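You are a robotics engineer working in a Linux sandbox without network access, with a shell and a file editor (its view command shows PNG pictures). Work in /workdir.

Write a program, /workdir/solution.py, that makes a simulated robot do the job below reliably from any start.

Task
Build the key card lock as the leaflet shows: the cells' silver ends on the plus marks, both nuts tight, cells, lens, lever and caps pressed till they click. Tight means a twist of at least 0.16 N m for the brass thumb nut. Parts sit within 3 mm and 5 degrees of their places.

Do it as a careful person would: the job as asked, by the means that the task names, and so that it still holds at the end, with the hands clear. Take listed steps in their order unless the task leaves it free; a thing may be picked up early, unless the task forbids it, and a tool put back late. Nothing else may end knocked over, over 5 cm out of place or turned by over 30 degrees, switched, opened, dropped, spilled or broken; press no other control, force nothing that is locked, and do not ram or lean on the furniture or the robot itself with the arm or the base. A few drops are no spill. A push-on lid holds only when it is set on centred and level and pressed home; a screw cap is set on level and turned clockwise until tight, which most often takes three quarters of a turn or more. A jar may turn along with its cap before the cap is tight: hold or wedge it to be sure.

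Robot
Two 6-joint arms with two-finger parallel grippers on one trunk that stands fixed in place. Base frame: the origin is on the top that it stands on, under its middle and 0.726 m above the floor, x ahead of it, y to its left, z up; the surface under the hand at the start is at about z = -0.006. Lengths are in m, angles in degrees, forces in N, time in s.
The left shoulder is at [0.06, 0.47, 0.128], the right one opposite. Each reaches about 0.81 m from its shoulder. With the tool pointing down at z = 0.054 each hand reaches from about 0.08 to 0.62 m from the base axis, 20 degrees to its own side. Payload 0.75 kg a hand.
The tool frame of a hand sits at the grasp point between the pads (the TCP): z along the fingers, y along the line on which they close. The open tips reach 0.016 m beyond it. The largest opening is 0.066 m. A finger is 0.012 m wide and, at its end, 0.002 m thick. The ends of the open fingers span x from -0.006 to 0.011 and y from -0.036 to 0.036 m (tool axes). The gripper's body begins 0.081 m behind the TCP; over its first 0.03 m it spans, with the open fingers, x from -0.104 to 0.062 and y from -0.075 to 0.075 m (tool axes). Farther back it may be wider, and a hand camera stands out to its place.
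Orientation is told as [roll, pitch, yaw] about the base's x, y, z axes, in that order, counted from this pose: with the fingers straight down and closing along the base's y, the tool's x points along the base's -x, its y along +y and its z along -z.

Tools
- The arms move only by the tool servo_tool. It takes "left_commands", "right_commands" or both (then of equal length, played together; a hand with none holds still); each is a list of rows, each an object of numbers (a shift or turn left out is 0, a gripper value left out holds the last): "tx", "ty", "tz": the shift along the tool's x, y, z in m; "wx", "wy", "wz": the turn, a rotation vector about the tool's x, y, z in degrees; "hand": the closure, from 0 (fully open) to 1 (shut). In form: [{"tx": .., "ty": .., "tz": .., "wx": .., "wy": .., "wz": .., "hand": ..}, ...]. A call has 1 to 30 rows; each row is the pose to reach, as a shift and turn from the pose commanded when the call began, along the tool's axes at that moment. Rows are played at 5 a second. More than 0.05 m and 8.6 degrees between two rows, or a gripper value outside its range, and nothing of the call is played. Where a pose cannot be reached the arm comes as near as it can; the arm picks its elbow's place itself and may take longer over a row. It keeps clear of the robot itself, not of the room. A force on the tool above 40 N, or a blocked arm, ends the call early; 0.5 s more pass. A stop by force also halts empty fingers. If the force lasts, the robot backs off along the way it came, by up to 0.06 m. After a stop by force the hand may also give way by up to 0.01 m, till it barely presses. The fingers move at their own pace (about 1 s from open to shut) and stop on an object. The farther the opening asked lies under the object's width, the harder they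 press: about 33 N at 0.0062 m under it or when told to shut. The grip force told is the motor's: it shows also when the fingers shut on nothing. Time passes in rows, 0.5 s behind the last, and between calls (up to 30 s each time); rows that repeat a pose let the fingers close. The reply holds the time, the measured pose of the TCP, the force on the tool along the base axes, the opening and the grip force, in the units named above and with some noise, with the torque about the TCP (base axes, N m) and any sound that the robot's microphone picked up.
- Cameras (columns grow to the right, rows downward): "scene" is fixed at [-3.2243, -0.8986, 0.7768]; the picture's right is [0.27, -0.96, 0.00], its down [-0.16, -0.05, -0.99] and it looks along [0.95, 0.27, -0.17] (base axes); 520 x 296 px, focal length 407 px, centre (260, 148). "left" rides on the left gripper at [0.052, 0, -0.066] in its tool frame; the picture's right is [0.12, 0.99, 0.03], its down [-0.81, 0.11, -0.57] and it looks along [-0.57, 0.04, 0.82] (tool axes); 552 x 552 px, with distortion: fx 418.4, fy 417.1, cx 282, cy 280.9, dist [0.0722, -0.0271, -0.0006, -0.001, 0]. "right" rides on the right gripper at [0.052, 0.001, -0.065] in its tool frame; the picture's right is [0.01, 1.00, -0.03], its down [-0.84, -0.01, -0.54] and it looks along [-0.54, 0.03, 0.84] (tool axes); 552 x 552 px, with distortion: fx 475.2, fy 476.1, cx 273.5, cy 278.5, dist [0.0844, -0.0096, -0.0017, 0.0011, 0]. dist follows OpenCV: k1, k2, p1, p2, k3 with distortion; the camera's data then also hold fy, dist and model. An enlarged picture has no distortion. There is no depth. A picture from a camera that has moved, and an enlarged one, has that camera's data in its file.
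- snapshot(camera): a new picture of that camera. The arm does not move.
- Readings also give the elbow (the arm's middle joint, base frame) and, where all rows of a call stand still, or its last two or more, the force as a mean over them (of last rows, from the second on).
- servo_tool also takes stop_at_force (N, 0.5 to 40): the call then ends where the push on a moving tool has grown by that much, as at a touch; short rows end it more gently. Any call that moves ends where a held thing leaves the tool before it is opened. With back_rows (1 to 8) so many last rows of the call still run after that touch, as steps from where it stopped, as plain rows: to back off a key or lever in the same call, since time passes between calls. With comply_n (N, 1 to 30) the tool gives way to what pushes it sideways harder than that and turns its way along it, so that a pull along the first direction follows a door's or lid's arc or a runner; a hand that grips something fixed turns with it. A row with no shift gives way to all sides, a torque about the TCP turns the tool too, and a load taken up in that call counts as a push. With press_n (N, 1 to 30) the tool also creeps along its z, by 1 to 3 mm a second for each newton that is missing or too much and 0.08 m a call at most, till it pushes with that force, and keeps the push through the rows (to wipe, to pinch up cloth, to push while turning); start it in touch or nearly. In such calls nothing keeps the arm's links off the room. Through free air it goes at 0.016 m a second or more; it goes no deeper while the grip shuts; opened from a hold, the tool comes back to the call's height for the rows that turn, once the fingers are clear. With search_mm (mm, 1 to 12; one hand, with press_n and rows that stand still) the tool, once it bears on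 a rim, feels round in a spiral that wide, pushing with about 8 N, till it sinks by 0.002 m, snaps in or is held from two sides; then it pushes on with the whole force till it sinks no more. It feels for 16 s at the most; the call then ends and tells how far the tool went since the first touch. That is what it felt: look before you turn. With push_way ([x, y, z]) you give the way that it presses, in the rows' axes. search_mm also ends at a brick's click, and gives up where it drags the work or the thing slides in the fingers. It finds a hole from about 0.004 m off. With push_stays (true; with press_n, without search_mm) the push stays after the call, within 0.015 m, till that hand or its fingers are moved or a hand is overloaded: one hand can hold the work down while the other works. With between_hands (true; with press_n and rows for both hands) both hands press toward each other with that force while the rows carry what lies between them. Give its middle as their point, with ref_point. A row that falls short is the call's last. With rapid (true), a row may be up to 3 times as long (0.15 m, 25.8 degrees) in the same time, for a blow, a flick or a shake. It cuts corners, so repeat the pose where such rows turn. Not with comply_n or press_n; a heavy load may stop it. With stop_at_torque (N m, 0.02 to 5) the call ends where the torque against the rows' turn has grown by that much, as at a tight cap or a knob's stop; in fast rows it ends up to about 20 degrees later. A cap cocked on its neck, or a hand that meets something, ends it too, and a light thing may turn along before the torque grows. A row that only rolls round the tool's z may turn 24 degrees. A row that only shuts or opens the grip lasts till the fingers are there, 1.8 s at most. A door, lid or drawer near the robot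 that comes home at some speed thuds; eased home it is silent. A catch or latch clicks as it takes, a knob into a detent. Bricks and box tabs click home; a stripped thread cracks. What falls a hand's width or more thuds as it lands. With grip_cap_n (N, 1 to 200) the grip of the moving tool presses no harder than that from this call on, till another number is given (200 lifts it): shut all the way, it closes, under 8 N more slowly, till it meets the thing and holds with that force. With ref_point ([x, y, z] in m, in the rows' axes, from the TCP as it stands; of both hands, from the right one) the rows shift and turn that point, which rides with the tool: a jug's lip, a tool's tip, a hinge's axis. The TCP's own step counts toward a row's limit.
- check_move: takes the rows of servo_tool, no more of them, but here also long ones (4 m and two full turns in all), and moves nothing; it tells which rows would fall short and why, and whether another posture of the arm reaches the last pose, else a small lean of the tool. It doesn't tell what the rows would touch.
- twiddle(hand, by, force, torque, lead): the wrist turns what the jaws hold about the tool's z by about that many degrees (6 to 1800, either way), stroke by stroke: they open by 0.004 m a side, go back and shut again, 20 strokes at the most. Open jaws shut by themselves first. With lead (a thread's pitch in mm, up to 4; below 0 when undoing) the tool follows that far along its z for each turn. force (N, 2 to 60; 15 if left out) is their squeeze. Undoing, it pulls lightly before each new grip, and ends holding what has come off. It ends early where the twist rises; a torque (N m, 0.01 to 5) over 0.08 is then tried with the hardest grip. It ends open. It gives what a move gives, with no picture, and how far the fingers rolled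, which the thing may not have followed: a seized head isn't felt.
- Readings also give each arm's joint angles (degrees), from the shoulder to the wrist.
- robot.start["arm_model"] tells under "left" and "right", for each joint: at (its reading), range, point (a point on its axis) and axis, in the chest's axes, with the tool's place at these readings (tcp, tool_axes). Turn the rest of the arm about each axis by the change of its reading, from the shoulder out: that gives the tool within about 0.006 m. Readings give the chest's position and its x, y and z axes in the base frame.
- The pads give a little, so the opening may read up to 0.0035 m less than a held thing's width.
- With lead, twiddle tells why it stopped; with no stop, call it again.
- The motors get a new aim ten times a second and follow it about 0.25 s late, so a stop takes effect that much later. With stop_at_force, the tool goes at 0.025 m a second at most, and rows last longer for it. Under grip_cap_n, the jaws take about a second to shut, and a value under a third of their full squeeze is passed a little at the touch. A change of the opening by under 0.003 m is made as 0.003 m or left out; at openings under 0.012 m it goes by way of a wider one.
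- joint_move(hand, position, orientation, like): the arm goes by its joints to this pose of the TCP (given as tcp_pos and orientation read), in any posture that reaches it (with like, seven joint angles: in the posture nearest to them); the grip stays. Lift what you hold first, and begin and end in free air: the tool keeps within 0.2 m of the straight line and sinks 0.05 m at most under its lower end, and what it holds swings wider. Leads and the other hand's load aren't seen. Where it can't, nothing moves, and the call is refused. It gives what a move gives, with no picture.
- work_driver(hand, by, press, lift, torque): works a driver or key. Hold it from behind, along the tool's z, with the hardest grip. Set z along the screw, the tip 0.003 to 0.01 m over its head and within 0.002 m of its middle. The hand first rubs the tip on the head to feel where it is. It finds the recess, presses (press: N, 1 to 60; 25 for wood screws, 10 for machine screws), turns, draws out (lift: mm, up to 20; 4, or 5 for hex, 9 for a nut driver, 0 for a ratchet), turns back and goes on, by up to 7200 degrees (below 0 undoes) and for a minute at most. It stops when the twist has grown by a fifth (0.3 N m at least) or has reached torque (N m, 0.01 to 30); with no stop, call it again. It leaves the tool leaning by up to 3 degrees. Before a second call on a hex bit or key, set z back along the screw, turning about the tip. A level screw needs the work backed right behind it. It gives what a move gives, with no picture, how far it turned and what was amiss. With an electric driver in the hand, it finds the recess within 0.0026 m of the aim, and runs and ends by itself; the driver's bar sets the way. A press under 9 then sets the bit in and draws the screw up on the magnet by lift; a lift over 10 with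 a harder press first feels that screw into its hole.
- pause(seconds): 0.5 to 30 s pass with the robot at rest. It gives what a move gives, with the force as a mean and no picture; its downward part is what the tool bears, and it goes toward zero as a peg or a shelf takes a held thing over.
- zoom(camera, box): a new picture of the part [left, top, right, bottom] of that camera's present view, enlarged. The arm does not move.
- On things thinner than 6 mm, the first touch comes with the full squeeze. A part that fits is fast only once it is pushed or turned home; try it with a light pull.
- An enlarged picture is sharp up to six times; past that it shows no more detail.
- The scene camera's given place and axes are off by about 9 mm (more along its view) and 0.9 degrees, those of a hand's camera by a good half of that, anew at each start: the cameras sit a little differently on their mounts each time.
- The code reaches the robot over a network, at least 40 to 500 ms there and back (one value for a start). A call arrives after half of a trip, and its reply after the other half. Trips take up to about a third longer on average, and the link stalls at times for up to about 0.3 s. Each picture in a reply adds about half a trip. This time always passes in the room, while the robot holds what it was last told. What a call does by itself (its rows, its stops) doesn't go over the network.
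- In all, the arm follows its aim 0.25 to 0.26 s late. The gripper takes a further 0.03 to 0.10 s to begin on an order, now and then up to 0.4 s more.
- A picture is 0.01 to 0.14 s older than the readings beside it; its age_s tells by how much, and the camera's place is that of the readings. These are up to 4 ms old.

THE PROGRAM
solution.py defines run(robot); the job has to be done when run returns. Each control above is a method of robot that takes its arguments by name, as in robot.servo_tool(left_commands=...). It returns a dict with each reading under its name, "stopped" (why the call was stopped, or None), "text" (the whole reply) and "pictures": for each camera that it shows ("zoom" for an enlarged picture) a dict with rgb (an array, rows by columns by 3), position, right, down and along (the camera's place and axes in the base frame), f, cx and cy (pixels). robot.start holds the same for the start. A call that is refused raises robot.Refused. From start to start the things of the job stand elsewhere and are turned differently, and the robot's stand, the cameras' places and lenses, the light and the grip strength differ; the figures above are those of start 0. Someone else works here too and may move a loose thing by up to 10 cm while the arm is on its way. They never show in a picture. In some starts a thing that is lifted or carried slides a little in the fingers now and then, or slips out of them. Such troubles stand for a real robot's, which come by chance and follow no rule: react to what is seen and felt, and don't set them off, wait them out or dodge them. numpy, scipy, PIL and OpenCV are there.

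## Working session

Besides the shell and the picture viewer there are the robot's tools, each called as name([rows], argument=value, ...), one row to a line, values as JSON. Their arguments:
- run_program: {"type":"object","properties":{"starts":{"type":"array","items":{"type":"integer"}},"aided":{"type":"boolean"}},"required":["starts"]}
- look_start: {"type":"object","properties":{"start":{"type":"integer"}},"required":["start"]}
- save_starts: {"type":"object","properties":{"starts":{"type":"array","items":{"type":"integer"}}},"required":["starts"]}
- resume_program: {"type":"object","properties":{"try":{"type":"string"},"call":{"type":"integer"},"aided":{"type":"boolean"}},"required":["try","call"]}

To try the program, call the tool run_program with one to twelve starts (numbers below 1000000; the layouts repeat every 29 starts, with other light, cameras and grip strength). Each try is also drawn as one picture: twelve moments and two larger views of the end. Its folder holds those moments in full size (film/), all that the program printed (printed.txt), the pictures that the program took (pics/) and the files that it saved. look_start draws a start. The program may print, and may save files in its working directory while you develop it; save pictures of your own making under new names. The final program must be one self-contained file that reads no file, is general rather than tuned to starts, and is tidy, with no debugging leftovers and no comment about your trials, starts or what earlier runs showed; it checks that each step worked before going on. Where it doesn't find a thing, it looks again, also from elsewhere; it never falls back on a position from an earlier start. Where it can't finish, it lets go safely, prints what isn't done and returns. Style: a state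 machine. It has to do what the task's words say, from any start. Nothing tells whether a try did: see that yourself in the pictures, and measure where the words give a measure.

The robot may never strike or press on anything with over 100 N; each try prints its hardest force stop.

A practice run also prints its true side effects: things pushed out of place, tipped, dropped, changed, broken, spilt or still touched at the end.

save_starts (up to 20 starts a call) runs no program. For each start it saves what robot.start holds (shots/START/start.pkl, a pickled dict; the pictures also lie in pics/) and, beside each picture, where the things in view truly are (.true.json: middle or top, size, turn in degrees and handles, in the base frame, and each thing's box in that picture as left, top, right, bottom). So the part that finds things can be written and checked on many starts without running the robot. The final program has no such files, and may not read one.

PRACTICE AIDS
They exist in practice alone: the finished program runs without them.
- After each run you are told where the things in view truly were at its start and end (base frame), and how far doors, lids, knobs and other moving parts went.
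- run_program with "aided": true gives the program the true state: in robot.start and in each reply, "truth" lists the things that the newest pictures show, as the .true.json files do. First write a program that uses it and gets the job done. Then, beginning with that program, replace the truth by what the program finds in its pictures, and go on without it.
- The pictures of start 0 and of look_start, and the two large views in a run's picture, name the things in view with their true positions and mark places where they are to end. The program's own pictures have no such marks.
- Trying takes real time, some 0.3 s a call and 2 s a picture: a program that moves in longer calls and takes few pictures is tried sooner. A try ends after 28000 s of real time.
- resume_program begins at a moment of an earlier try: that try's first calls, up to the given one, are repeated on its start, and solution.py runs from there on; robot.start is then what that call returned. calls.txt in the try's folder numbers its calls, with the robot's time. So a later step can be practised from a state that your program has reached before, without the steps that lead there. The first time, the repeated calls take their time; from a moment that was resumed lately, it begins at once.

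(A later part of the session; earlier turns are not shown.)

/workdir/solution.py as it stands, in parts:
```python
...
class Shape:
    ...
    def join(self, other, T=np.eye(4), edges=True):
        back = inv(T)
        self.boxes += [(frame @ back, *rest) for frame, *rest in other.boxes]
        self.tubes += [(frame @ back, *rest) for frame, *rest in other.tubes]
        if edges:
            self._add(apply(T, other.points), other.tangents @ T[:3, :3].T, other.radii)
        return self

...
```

View /workdir/view/fin_a.png

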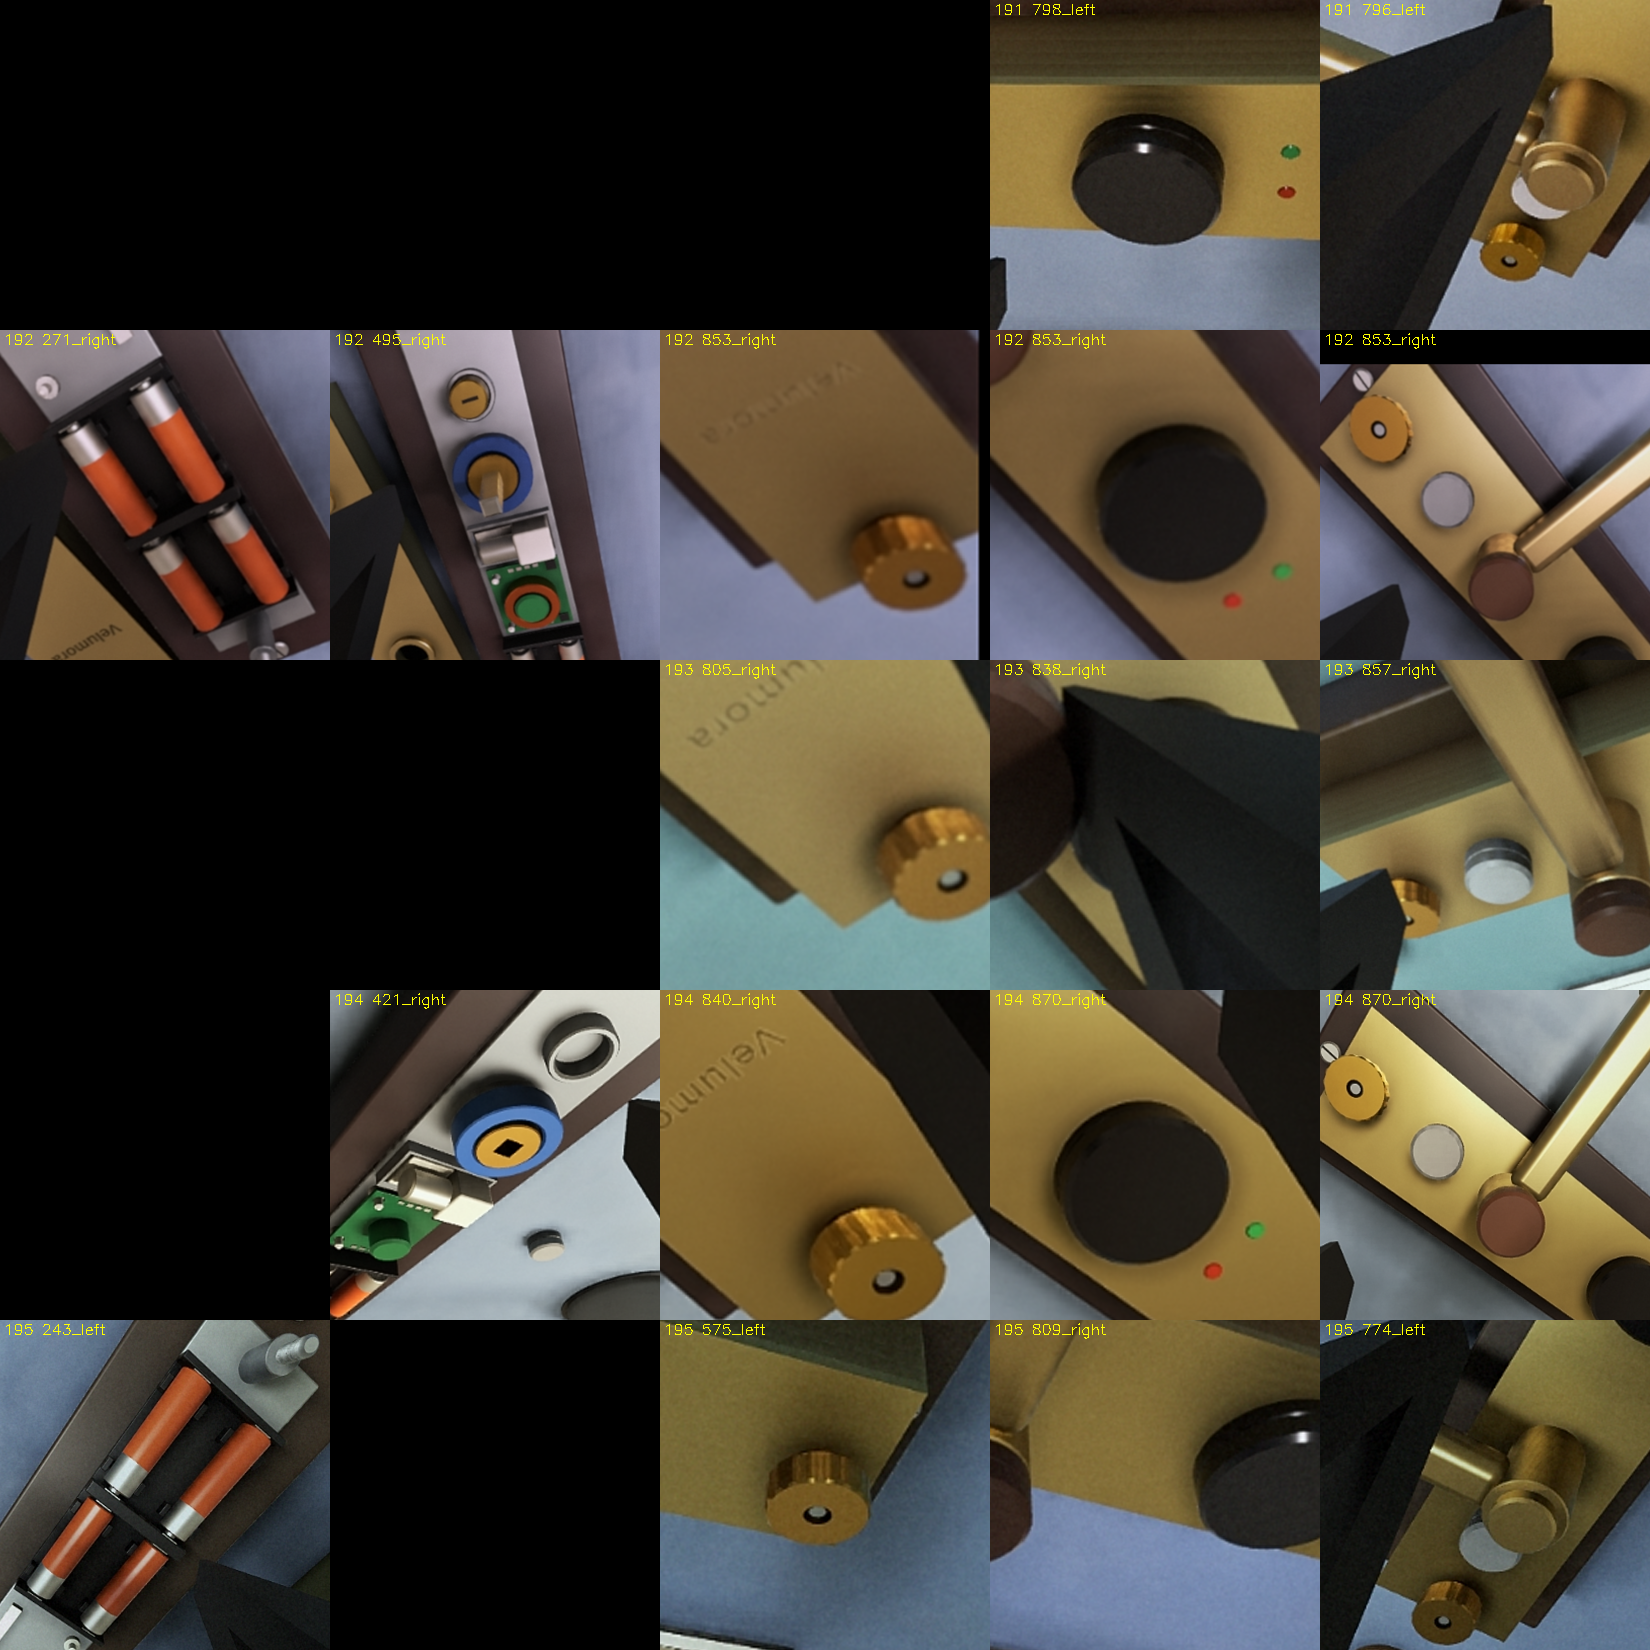

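View /workdir/view/fin_b.png

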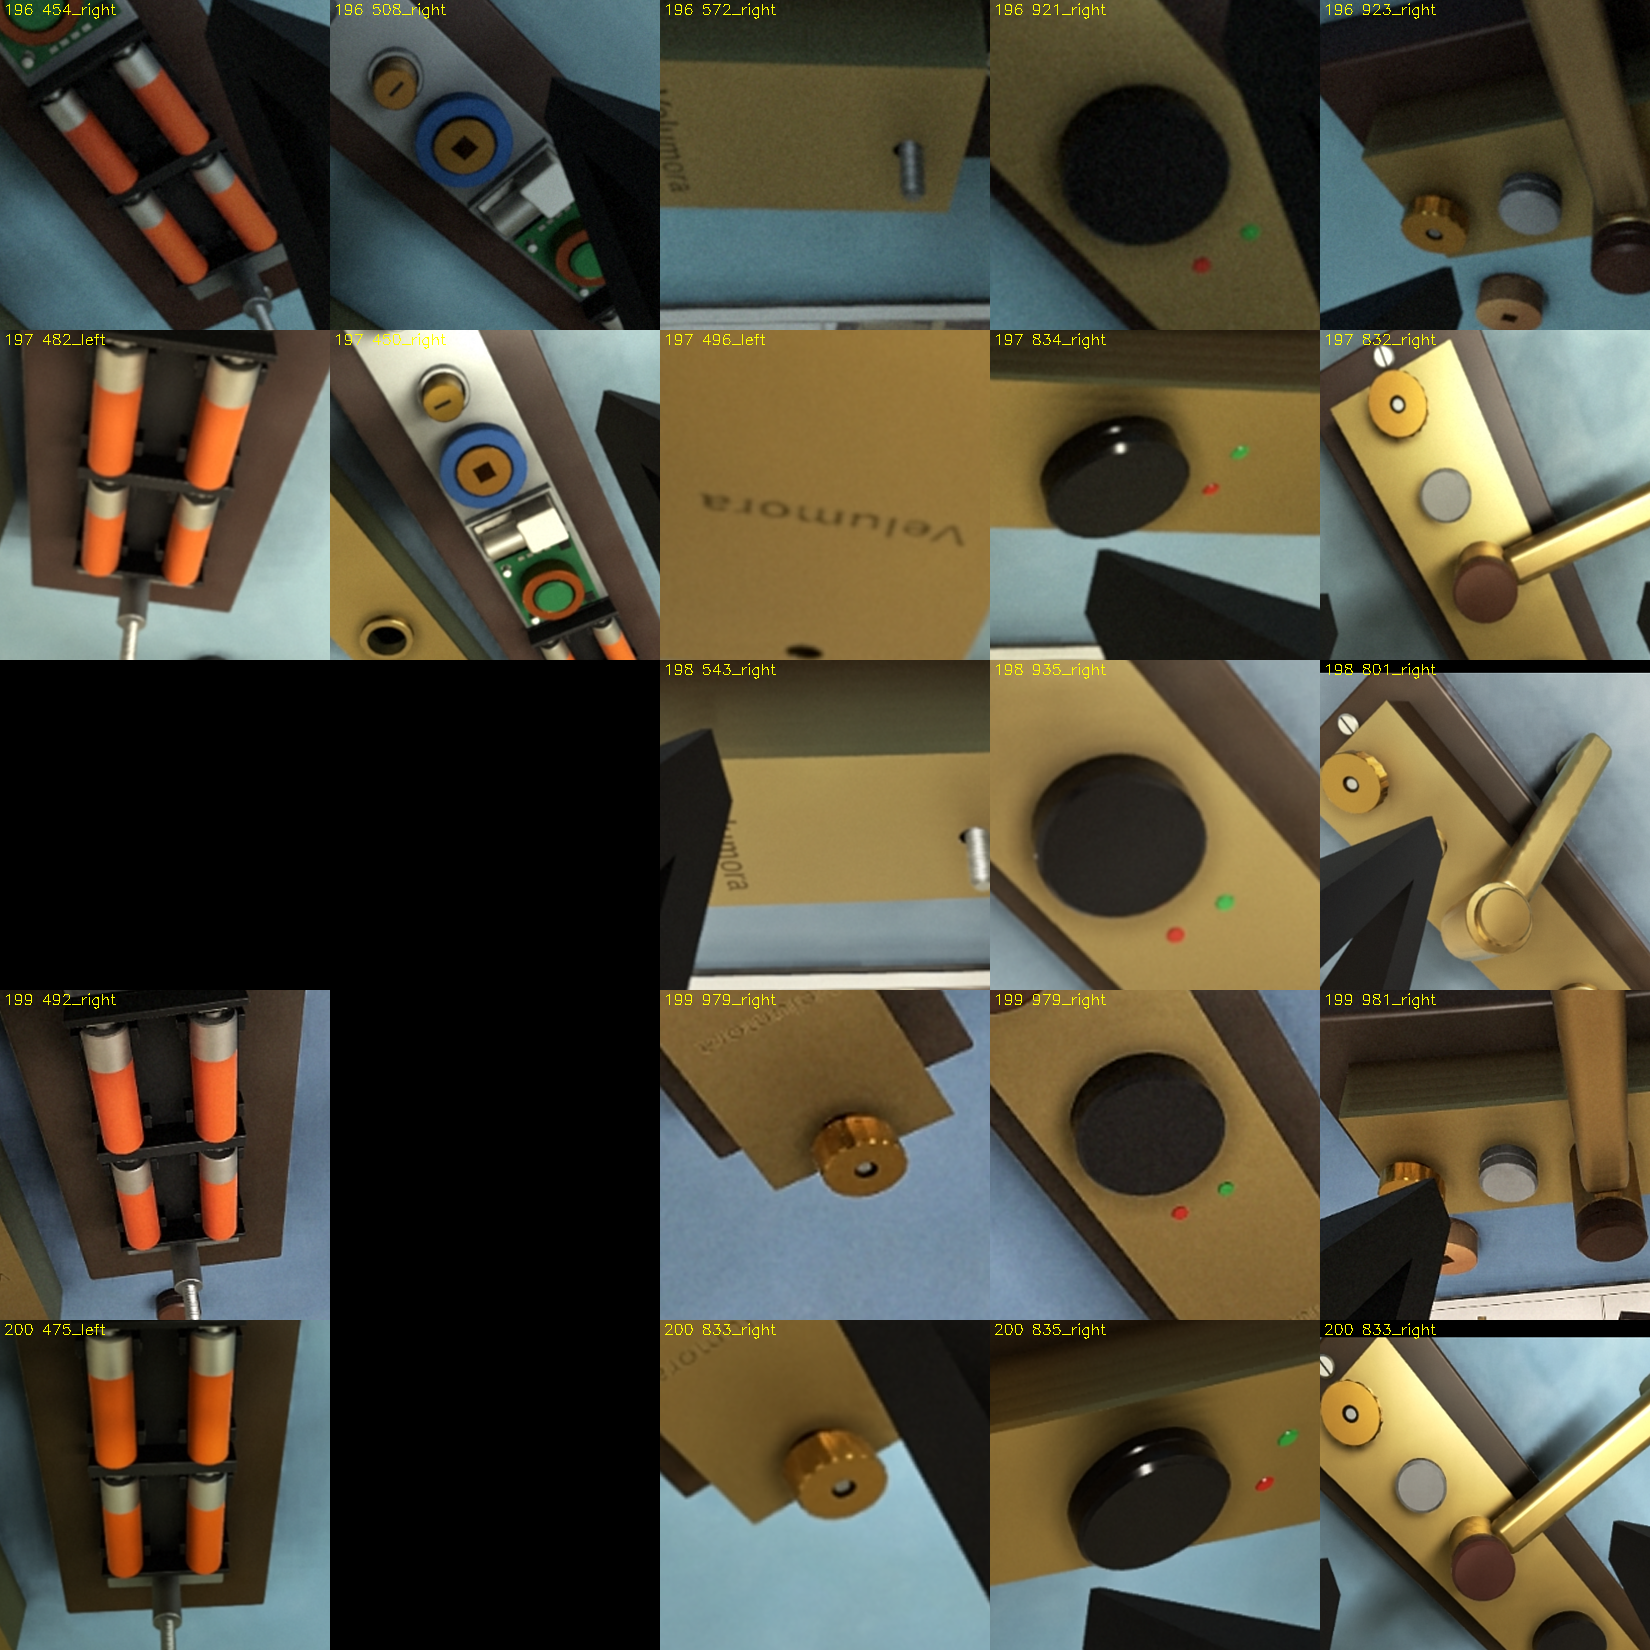

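```bash
cd /workdir && md5sum solution.py dev/final_b.txt && cat dev/verify.py && ls runs | tail -15 && ls runs/066_start191 && ls runs/066_start191/pics | wc -l
```

```text
c870cb0fc27e25efc050f501aa4ee8c3  solution.py
c870cb0fc27e25efc050f501aa4ee8c3  dev/final_b.txt
"""Close views of unaided tries: cells and inner parts before the cover, the outside at the end."""
import sys,glob,json,cv2,numpy as np
def sheet(run,covers,out):
    rows=[]
    for s,(x,y,z,yaw) in covers.items():
        a=np.radians(yaw); R=np.array([[np.cos(a),-np.sin(a),0],[np.sin(a),np.cos(a),0],[0,0,1]]); P=[]
        for f in sorted(glob.glob(f'/workdir/runs/{run:03d}_start{s}/pics/*t.png'),key=lambda f:int(f.split('/')[-1].split('_')[0])):
            P.append((f,json.load(open(f[:-3]+'json'))))
        def proj(j,p):
            v=(np.array(p)/1e3@R.T+(x,y,z)-j['position'])@np.array([j['right'],j['down'],j['along']]).T
            return v[:,:2]/np.maximum(v[:,2:],1e-3)*j['f']+(j['cx'],j['cy']),v[:,2]
        def last(pts,test,lo=.11,hi=.3):
            for f,j in P[::-1]:
                uv,d=proj(j,pts)
                if uv.min()<15 or uv.max()>537 or not lo<d.mean()<hi: continue
                im=cv2.imread(f); c=(uv.min(0)+uv.max(0))/2; r=np.ptp(uv,axis=0).max()/2+45
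                if test(cv2.cvtColor(im,cv2.COLOR_BGR2HSV),j):
                    k=165/r; t=cv2.warpAffine(im,np.float32([[k,0,165-k*c[0]],[0,k,165-k*c[1]]]),(330,330),flags=cv2.INTER_CUBIC)
                    cv2.putText(t,f"{s} {f.split('/')[-1][:-4]}",(3,14),0,.5,(0,255,255)); return t
            return np.zeros((330,330,3),np.uint8)
        def at(h,j,pts): uv=np.clip(proj(j,pts)[0].astype(int),0,551); return h[uv[:,1],uv[:,0]].astype(int)
        cells=[(u,v,-3) for u in(-60,-116) for v in(-15,15)]
        orange=lambda h,j:all(c[0]<14 and c[1]>150 and c[2]>90 for c in at(h,j,cells))
        ring=[(80+16*np.cos(t),16*np.sin(t),1) for t in np.arange(12)*.52]
        blue=lambda h,j:sum(98<c[0]<122 and c[1]>100 for c in at(h,j,ring))>7
        free=lambda pts:lambda h,j:all(c[1]>60 and c[2]>60 for c in at(h,j,pts))
        rows.append(np.hstack([last([(u,v,-5) for u in(-40,-138) for v in(-18,18)],orange),last([(-15,0,0),(128,0,0),(80,0,38)],blue),
            last([(-160,0,20),(-120,0,15)],free([(-140,0,15),(-170,20,15)])),last([(-25,0,20),(25,0,20)],free([(-30,20,15),(30,-20,15)])),last([(165,0,20),(80,0,55),(80,-60,35)],free([(140,15,15),(170,-20,15)]))]))
    cv2.imwrite(out,np.vstack(rows))
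if __name__=='__main__':
    C={191:(.308,-.025,.04,-83),192:(.285,-.052,.045,-88),193:(.317,-.091,.046,-87),194:(.308,-.026,.047,-81),195:(.247,.054,.045,-101)}
    sheet(66,C,'/workdir/view/fin_a.png')
    C={196:(.305,-.143,.036,-92),197:(.298,.038,.043,-94),198:(.246,-.104,.042,-87),199:(.223,-.087,.044,-90),200:(.305,-.04,.045,-90)}
    sheet(66,C,'/workdir/view/fin_b.png')
061_start189
062_start189
063_start189
064_start189
065_start189
066_start191
066_start192
066_start193
066_start194
066_start195
066_start196
066_start197
066_start198
066_start199
066_start200
calls.txt
film
film.png
pics
printed.txt
solution.py
362
```

```bash
cd /workdir && cat runs/066_start191/printed.txt | head -80; head -30 runs/066_start191/calls.txt
```

```text
inspect: the cell needs another grip
The lock is built.
1 1.9 s joint_move
2 3.5 s joint_move
3 4.2 s joint_move
4 6.0 s joint_move
5 6.1 s snapshot
6 11.8 s joint_move
7 13.6 s joint_move
8 13.7 s snapshot
9 19.1 s joint_move
10 19.2 s snapshot
11 21.6 s joint_move
12 21.7 s snapshot
13 24.1 s joint_move
14 24.2 s snapshot
15 26.8 s joint_move
16 26.9 s snapshot
17 29.5 s joint_move
18 29.6 s snapshot
19 31.5 s joint_move
20 31.6 s snapshot
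21 33.5 s joint_move
22 33.5 s snapshot
23 35.7 s joint_move
24 37.2 s servo_tool
25 37.3 s snapshot
26 38.8 s servo_tool
27 38.9 s snapshot
28 40.1 s joint_move
29 41.8 s joint_move
30 41.9 s snapshot
```

```bash
cd /workdir && cat > dev/verify2.py <<'EOF'
"""For each try: the last hand pictures that show much orange (cells) and much blue (inner parts)."""
import sys,glob,json,cv2,numpy as np
def frames(s):
    return sorted(glob.glob(f'/workdir/runs/066_start{s}/pics/*t.png'),key=lambda f:int(f.split('/')[-1].split('_')[0]))
for s in range(191,201):
    out=[]
    for f in frames(s):
        h=cv2.cvtColor(cv2.imread(f),cv2.COLOR_BGR2HSV).astype(int)
        o=((h[...,0]<14)&(h[...,1]>150)&(h[...,2]>90)).sum()
        b=((h[...,0]>98)&(h[...,0]<122)&(h[...,1]>100)&(h[...,2]>60)).sum()
        out.append((f.split('/')[-1][:-4],o//1000,b//1000))
    print(s,len(out),' '.join(f'{n[:5]}:{o}/{b}' for n,o,b in out if o>3 or b>2))
EOF
python3 dev/verify2.py; ls runs/066_start191/film; grep -n "ORDER\|def run\|^STEPS\|^PLAN" solution.py | head
```

```text
191 180 112_l:4/0 115_l:4/0 153_r:6/0 157_r:8/0 159_r:11/0 162_r:10/0 178_l:4/0 186_l:4/2 195_l:13/0 208_l:8/0 210_l:7/0 228_l:9/0 230_l:20/0 243_l:11/0 245_l:6/0 327_l:9/0 330_l:4/0 340_l:5/0 342_l:6/0 345_l:0/5 348_l:0/6 352_l:0/10 355_l:0/7 357_l:0/4 375_r:1/4 384_r:5/0 388_r:5/0 394_r:6/2 396_r:14/3 406_r:8/4 408_r:7/3 410_r:7/0 420_r:0/5 435_r:0/3 437_r:0/3 450_r:0/3 452_r:0/4 463_r:2/3 469_r:7/4
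192 189 028_l:0/4 120_r:4/0 123_r:7/0 128_r:9/0 134_r:5/2 136_r:4/0 163_l:5/0 170_l:8/0 172_l:4/0 185_l:4/0 193_r:6/0 196_r:5/0 220_r:6/0 222_r:6/0 227_r:6/0 230_r:8/0 235_r:9/0 239_r:7/4 247_r:3/3 250_r:1/4 257_r:7/0 259_r:5/0 271_r:7/2 273_r:6/3 301_r:4/0 336_r:5/2 340_r:4/2 358_l:6/0 371_r:6/4 373_r:4/0 375_r:8/8 378_r:8/12 383_r:7/19 386_r:0/3 404_r:4/4 406_r:0/3 411_r:4/0 415_r:5/0 417_r:13/0 419_r:13/0 435_r:8/5 437_r:5/2 451_r:0/5 453_r:0/12 463_r:3/3 478_r:0/6 480_r:0/6 490_r:5/2 495_r:4/2 501_r:2/3
193 193 119_r:6/0 122_r:10/0 127_r:9/0 131_r:5/0 133_r:5/0 150_r:4/0 160_l:6/0 165_l:9/0 167_l:11/0 169_l:9/0 188_l:4/0 194_r:5/0 197_r:7/0 206_r:4/0 224_r:6/0 226_r:6/0 233_l:4/0 241_l:12/0 243_l:11/0 256_l:8/0 258_l:4/0 357_r:4/0 364_l:0/8 367_l:0/12 371_l:0/10 373_l:4/19 382_r:6/12 385_r:0/18 389_r:5/26 391_r:0/8 393_r:0/9 407_r:0/5 409_r:0/4 411_r:5/0 414_r:7/0 418_r:4/0 421_r:13/0 423_r:9/0 435_r:6/6 456_r:0/5 458_r:0/4 470_r:0/4 472_r:0/4 486_r:0/5 488_r:0/8 499_r:2/4 501_r:1/4 505_r:3/4
194 192 117_l:7/0 120_l:10/0 125_l:8/0 127_l:7/0 130_l:6/0 149_r:5/0 153_r:8/0 157_r:12/0 160_r:14/0 162_r:11/0 177_l:5/0 179_l:4/0 183_r:5/0 187_r:6/0 191_r:6/0 195_r:6/0 197_r:6/0 215_r:6/1 217_r:9/0 219_r:4/0 223_r:5/0 227_r:5/0 230_r:14/0 233_r:12/0 243_r:7/1 246_r:6/0 249_l:0/3 325_r:5/0 343_l:9/0 359_l:7/0 361_l:5/0 364_l:2/9 367_l:2/13 371_l:2/22 374_l:0/13 376_l:0/7 396_r:2/4 398_r:0/3 417_r:4/3 439_r:4/0 442_r:5/0 446_r:5/0 448_r:1/3 450_r:1/4 467_r:9/7 469_r:7/2 482_l:0/3 484_l:0/9 499_r:1/3 501_r:0/3 513_r:0/6 515_r:0/6 529_r:4/3 531_r:2/3 535_r:4/4
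195 182 119_l:4/0 124_l:4/0 151_l:4/0 154_l:4/0 158_l:4/0 161_l:4/0 211_l:8/0 213_l:4/0 226_l:7/0 228_l:5/0 243_l:9/0 315_l:4/0 317_l:5/0 329_l:6/1 331_l:4/0 335_r:0/10 339_r:0/14 343_r:0/7 345_r:0/15 347_r:0/15 360_r:3/5 362_r:0/4 371_r:4/0 376_r:4/0 380_r:12/0 382_r:10/0 394_l:7/2 396_l:5/3 411_r:2/4 413_r:0/5 423_r:1/4 425_r:0/3 437_r:0/6 439_r:0/9 454_r:4/4 456_r:1/3
196 204 128_l:4/0 132_l:6/0 168_r:5/0 172_r:4/0 176_r:6/0 191_r:4/0 198_r:4/1 201_r:5/0 242_r:6/0 244_r:5/0 269_r:5/0 287_r:8/0 292_r:4/1 344_r:4/0 360_l:6/0 362_l:4/0 377_r:6/0 383_l:0/10 386_l:0/13 390_l:0/16 393_l:0/24 401_r:3/10 404_r:0/14 408_r:1/14 428_r:2/5 430_r:0/3 442_r:6/3 444_r:6/1 454_r:7/5 457_r:4/3 508_r:0/4 510_r:0/3 521_r:0/7 523_r:0/4 535_r:2/4 537_r:0/3 541_r:0/3
197 188 116_l:5/0 119_l:6/0 124_l:8/0 126_l:4/0 128_l:4/0 144_l:4/0 149_l:6/0 153_l:7/0 157_l:9/0 161_l:10/0 163_l:8/0 182_l:4/0 185_l:5/0 208_l:8/0 210_l:5/0 216_l:4/0 229_l:4/0 232_l:6/0 238_l:8/0 244_l:12/0 246_l:10/0 262_l:9/0 264_l:5/0 328_r:4/0 347_l:11/0 349_l:5/0 362_l:7/0 368_r:0/5 371_r:0/7 375_r:0/9 377_r:0/6 379_r:0/6 394_r:3/3 403_l:4/0 407_l:5/0 409_l:16/0 411_l:11/0 424_l:9/2 426_l:4/2 438_r:0/4 450_r:4/2 463_r:3/5 465_r:2/5 475_r:4/2 482_l:10/0
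198 202 123_l:5/1 126_l:7/2 131_l:9/1 133_l:6/0 136_l:5/0 162_r:5/0 166_r:7/0 176_r:10/0 178_r:4/0 194_r:6/0 196_r:4/0 198_r:5/0 201_r:7/0 210_r:6/0 228_r:8/0 230_r:8/0 237_l:5/0 244_l:11/0 246_l:10/0 266_r:10/0 268_r:8/0 283_r:5/0 297_r:4/0 346_r:5/0 361_r:8/0 363_r:10/0 377_r:7/0 379_r:5/0 385_l:0/5 388_l:0/8 392_l:0/7 395_l:1/4 397_l:0/4 413_r:3/5 415_r:0/4 423_r:4/0 429_r:6/0 432_r:20/0 434_r:15/0 445_r:10/5 447_r:7/0 449_r:6/0 456_r:5/0 459_r:0/5 461_r:0/4 472_r:2/4 474_r:0/3 485_r:0/3 487_r:0/7 499_r:5/3 501_r:1/3 505_r:4/4
199 227 117_l:7/0 120_l:8/0 125_l:4/0 127_l:5/0 152_l:8/0 155_l:10/0 160_l:5/0 162_l:10/0 164_l:5/0 178_l:5/0 183_l:6/0 187_l:7/0 193_l:5/0 195_l:6/0 208_l:9/0 210_l:7/0 217_r:5/0 221_r:5/0 225_r:11/0 227_r:9/0 243_r:6/0 245_r:4/0 254_r:0/3 305_l:4/0 363_r:5/0 365_r:7/0 374_r:4/0 379_r:0/8 383_r:0/10 387_r:0/16 406_r:3/3 423_r:5/4 425_r:6/6 435_r:6/5 449_r:0/4 474_r:1/4 476_r:0/5 492_r:8/0
200 189 117_l:6/0 120_l:8/0 125_l:6/0 149_l:4/0 153_l:5/0 160_l:7/0 178_l:4/0 187_l:5/0 191_l:5/0 210_l:10/0 221_r:5/0 226_r:5/0 228_r:8/0 230_r:5/0 245_r:7/0 248_r:4/0 275_r:4/0 301_r:5/0 320_l:9/0 322_l:4/0 332_l:7/0 336_l:8/0 341_l:0/6 344_l:0/10 349_l:0/12 351_l:4/9 353_l:1/8 368_r:4/3 386_r:4/0 389_r:3/3 391_r:6/4 409_r:7/6 411_r:5/2 423_r:0/10 425_r:0/10 436_r:3/3 450_r:0/6 452_r:0/5 463_r:5/2 467_r:4/2 475_l:9/0
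00_0s.png
01_36s.png
02_81s.png
03_154s.png
04_219s.png
05_305s.png
06_475s.png
07_657s.png
08_813s.png
09_950s.png
10_1170s.png
11_1359s.png
2067:    def run(self):
2749:def run(robot):
```

```bash
cd /workdir && sed -n 2000,2130p solution.py
```

```text
        yield []
        for height in (50, 110, 190):
            ends = [raised(arm, end, height) for end in (arm.q, q)]
            yield from (ends[:1], ends[1:], ends)
            yield [ends[0], tucked(arm.q), tucked(q), ends[1]]
            yield [ends[0], *(np.r_[-arm.side * 20 * DEG, tucked(end)[1:]] for end in (arm.q, q)), ends[1]]

    start, end = (passing_room(scene, arm, here, load) - 2 for here in (arm.q, q))
    best = -np.inf, []
    for route in routes():
        path = np.vstack([way_between(a, b) for a, b in itertools.pairwise([arm.q, *route, q])])
        spare = np.inf
        for k, here in enumerate(path):
            needed = min(18, start + 2 * k, end + 2 * (len(path) - k - 2))
            spare = min(spare, passing_room(scene, arm, here, load) - needed)
            if spare < best[0]:
                break
        best = max(best, (spare, [*route, q]), key=first)
        if spare > 0:
            break
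    return best


# ---------------------------------------------------------------- the job

class State(enum.Enum):
    FIND_LOCK, CALIBRATE, SURVEY, CHOOSE, SEARCH, HUNT, SIGHT, INSPECT, PICK, SET_DOWN = range(10)
    CARRY, LINE_UP, PUSH, PRESS, TIGHTEN, CHECK, REGRIP, RECOVER, FINISH, DONE = range(10, 20)


# Views of the lock: place along it, distance, and the tool's yaw, pitch and roll.
LOCK_VIEWS = ((110, 255, 0, 10, 0), (120, 195, -75, 0, 0), (90, 225, -130, 25, 0), (80, 185, -20, 25, -20),
              (110, 215, 60, 5, -15), (120, 175, 10, -10, 10), (50, 165, -30, 0, 0))
SURVEY_POINTS = ((40, 170), (130, 20), (380, 60), (280, 230), (530, 260), (560, 450), (380, 560), (150, 600),
                 (300, 400), (130, 320))
MOST_SETBACKS = 14
ROUGHLY, CLOSELY = spread(2, 1.5, 0.3, 0.4), spread(0.3, 0.3, 0.1, 0.1)
NUT_TORQUE, WRIST_FRICTION = 0.22, 0.03
SPINDLE_PLAY = 8 * DEG
SHAKE = [DEG * np.array([0, 0, 0, 0.5 * np.cos(a), 0.6 * np.sin(a), 0.6 * np.cos(1.7 * a)]) for a in np.arange(6) * 1.3]


@dataclass
class Effort:
    """What has been tried for the present seat, and the places that are still to be looked at."""
    setbacks: int = 0
    detours: int = 0
    searches: int = 0
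    misses: int = 0
    flaws: int = 0
    fallen: bool = False
    regripped: bool = False
    leads: list = field(default_factory=list)
    visited: list = field(default_factory=list)


class Job:
    """The state machine. Each state is a method that returns the next state."""

    def __init__(self, robot):
        self.robot = robot
        self.arms = left, right = [Arm(robot, name) for name in ("left", "right")]
        self.arm, left.other, right.other = left, right, left
        self.calibration = self.scene = self.seat = self.move = None
        self.held = self.lock = self.goal = None
        self.views, self.effort = [], Effort()

    def run(self):
        state = State.FIND_LOCK
        while state is not State.DONE and self.effort.setbacks < MOST_SETBACKS + 5:
            try:
                state = getattr(self, state.name.lower())()
            except (Setback, self.robot.Refused, ValueError) as setback:
                print(f"{state.name.lower()}: {setback}")
                self.effort.setbacks += 1
                state = State.RECOVER
        undone = [seat.kind.name for seat in self.scene.seats if not seat.done] if self.scene else ["all parts"]
        print(f"Not fitted: {', '.join(undone)}." if undone else "The lock is built.")

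    # Getting about.

    def load(self):
        """Points of the held part in the tool's frame."""
        if self.held is None:
            return NO_POINTS
        shape = self.move.thing.kind.shape
        return apply(self.held, np.r_[shape.points[::10], shape.core[:20]])

    def park(self, arm):
        self.travel(arm, tool_pose((250, 440 * arm.side, 230), 0))

    def use(self, arm):
        """Makes this the working arm, with the other one out of its way."""
        if arm is not self.arm:
            self.park(self.arm)
            self.arm = arm

    def travel(self, arm, T, optional=False):
        """Takes the tool to a pose; an optional one only if the way is clear. Tells whether it went."""
        q = arm.reach(T)
        if self.held is not None and q[1] < arm.q[1] - 8 * DEG:
            arm.heave(self.move.thing.kind.weight)
        spare, stops = plan_route(self.scene, arm, q, self.load()) if self.scene else (0, [q])
        if optional and spare < -8:
            return False
        if self.held is not None:
            arm.ease(stops)
            return True
        for q in stops:
            if self.scene and not may_hurry(self.scene, arm, q):
                arm.ease([q])
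                continue
            for here in np.linspace(arm.q, q, 2 + int(abs(q[0] - arm.q[0]) / 1.3))[1:]:
                arm.swing(here)
        return True

    def visit(self, arm, poses):
        """A picture from the first of the poses that the arm can take with room to spare, or None."""
        for T in poses:
            q = arm.joints_for(T)
            if q is None or q[2] < 12 * DEG or self.scene and room_cost(self.scene, arm, q, WIDEST, margin=12) > 2:
                continue
            try:
                if not self.travel(arm, T, optional=True):
                    continue
            except self.robot.Refused:
                continue
            if arm.gap < 55:
                arm.fingers(WIDEST)
            return arm.look()
        return None
```

```bash
cd /workdir && cat > dev/sheet2.py <<'EOF'
"""Contact sheet of a try's hand pictures between two call numbers."""
import sys,glob,cv2,numpy as np
def sheet(s,lo,hi,size=276,cols=7):
    fs=[f for f in sorted(glob.glob(f'/workdir/runs/066_start{s}/pics/*t.png'),key=lambda f:int(f.split('/')[-1].split('_')[0])) if lo<=int(f.split('/')[-1].split('_')[0])<=hi]
    T=[]
    for f in fs:
        t=cv2.resize(cv2.imread(f),(size,size),interpolation=cv2.INTER_AREA); cv2.putText(t,f"{s} {f.split('/')[-1][:5]}",(3,14),0,.5,(0,255,255)); T.append(t)
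    while len(T)%cols: T.append(np.zeros_like(T[0]))
    return np.vstack([np.hstack(T[i:i+cols]) for i in range(0,len(T),cols)])
if __name__=='__main__':
    s,lo,hi=map(int,sys.argv[1:4]); cv2.imwrite(sys.argv[4],sheet(s,lo,hi))
EOF
python3 dev/sheet2.py 191 320 412 view/s191.png
```

```text
(no output)
```

View /workdir/view/s191.png

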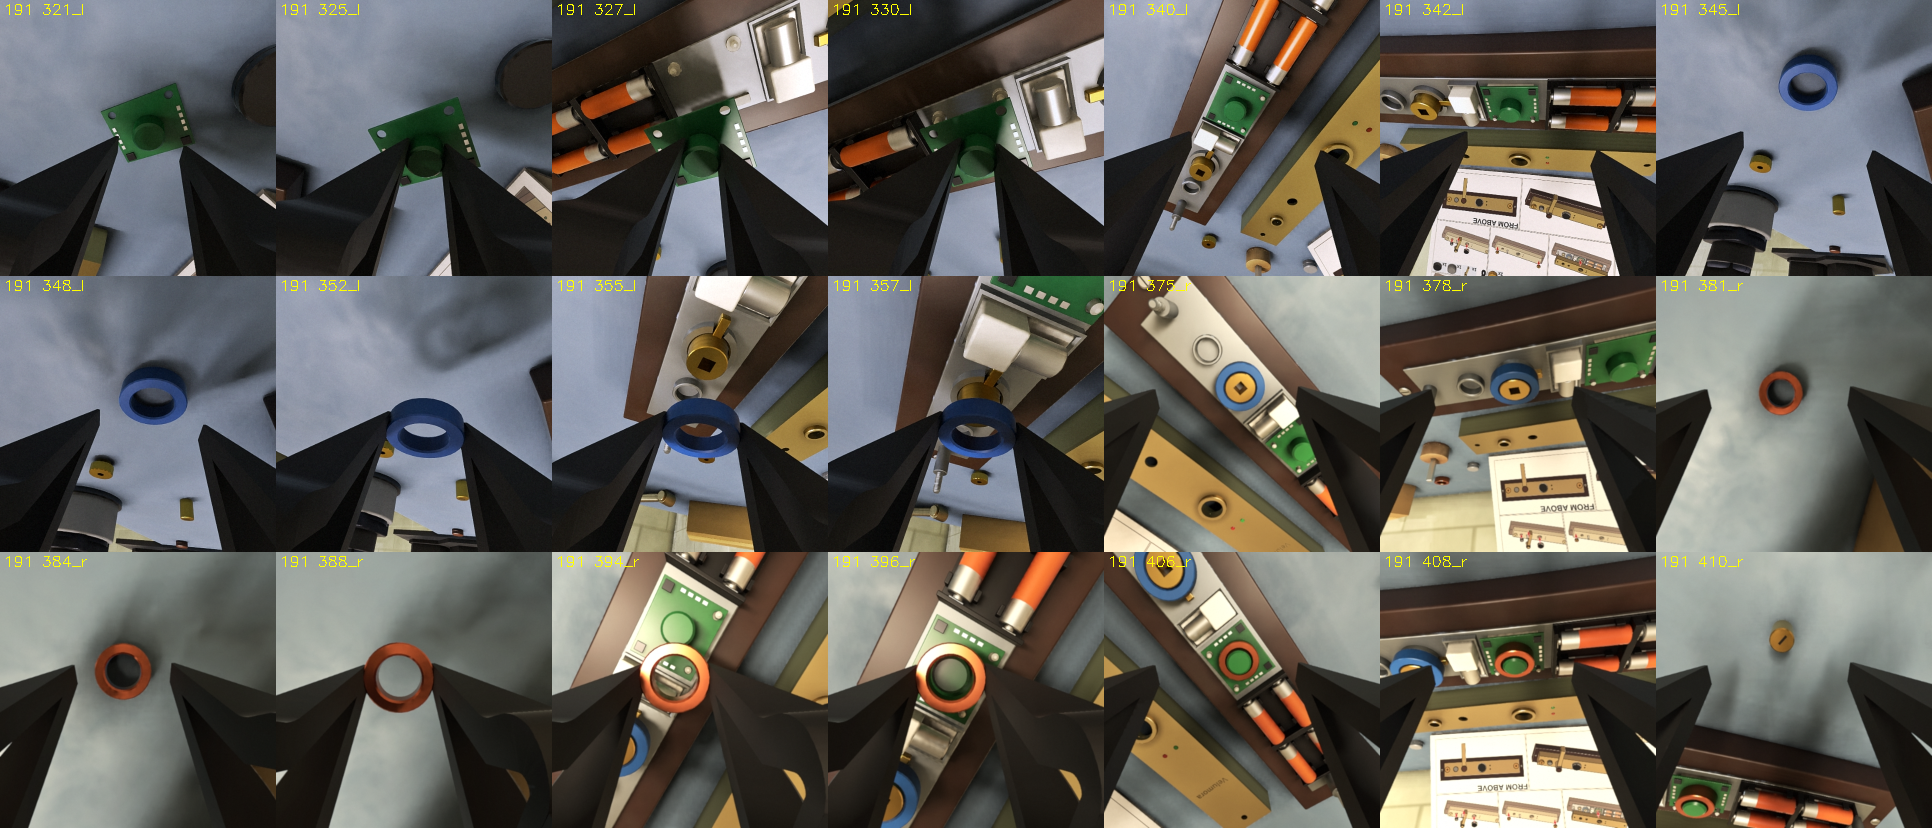

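```bash
cd /workdir && cat > dev/sheet3.py <<'EOF'
import sys,glob,cv2,numpy as np
num=lambda f:int(f.split('/')[-1].split('_')[0])
def frames(s): return sorted(glob.glob(f'/workdir/runs/066_start{s}/pics/*t.png'),key=num)
def tile(s,f,size=380):
    t=cv2.resize(cv2.imread(f),(size,size),interpolation=cv2.INTER_AREA); cv2.putText(t,f"{s} {f.split('/')[-1][:5]}",(3,14),0,.5,(0,255,255)); return t
def blue(f):
    h=cv2.cvtColor(cv2.imread(f),cv2.COLOR_BGR2HSV).astype(int)
    return ((h[...,0]>98)&(h[...,0]<122)&(h[...,1]>110)&(h[...,2]>60)).sum()
coil={191:406,192:435,193:435,194:467,195:394,196:454,197:424,198:445,199:435,200:409}
rows=[]
for s,c in coil.items():
    F=frames(s); B=[f for f in F if blue(f)>1500 and num(f)<c+130]
    pick=[f for f in F if num(f)>=c][:2]+B[-3:]
    rows.append(np.hstack([tile(s,f) for f in pick]))
cv2.imwrite('view/in_a.png',np.vstack(rows[:4])); cv2.imwrite('view/in_b.png',np.vstack(rows[4:7])); cv2.imwrite('view/in_c.png',np.vstack(rows[7:]))
EOF
python3 dev/sheet3.py
```

```text
(no output)
```

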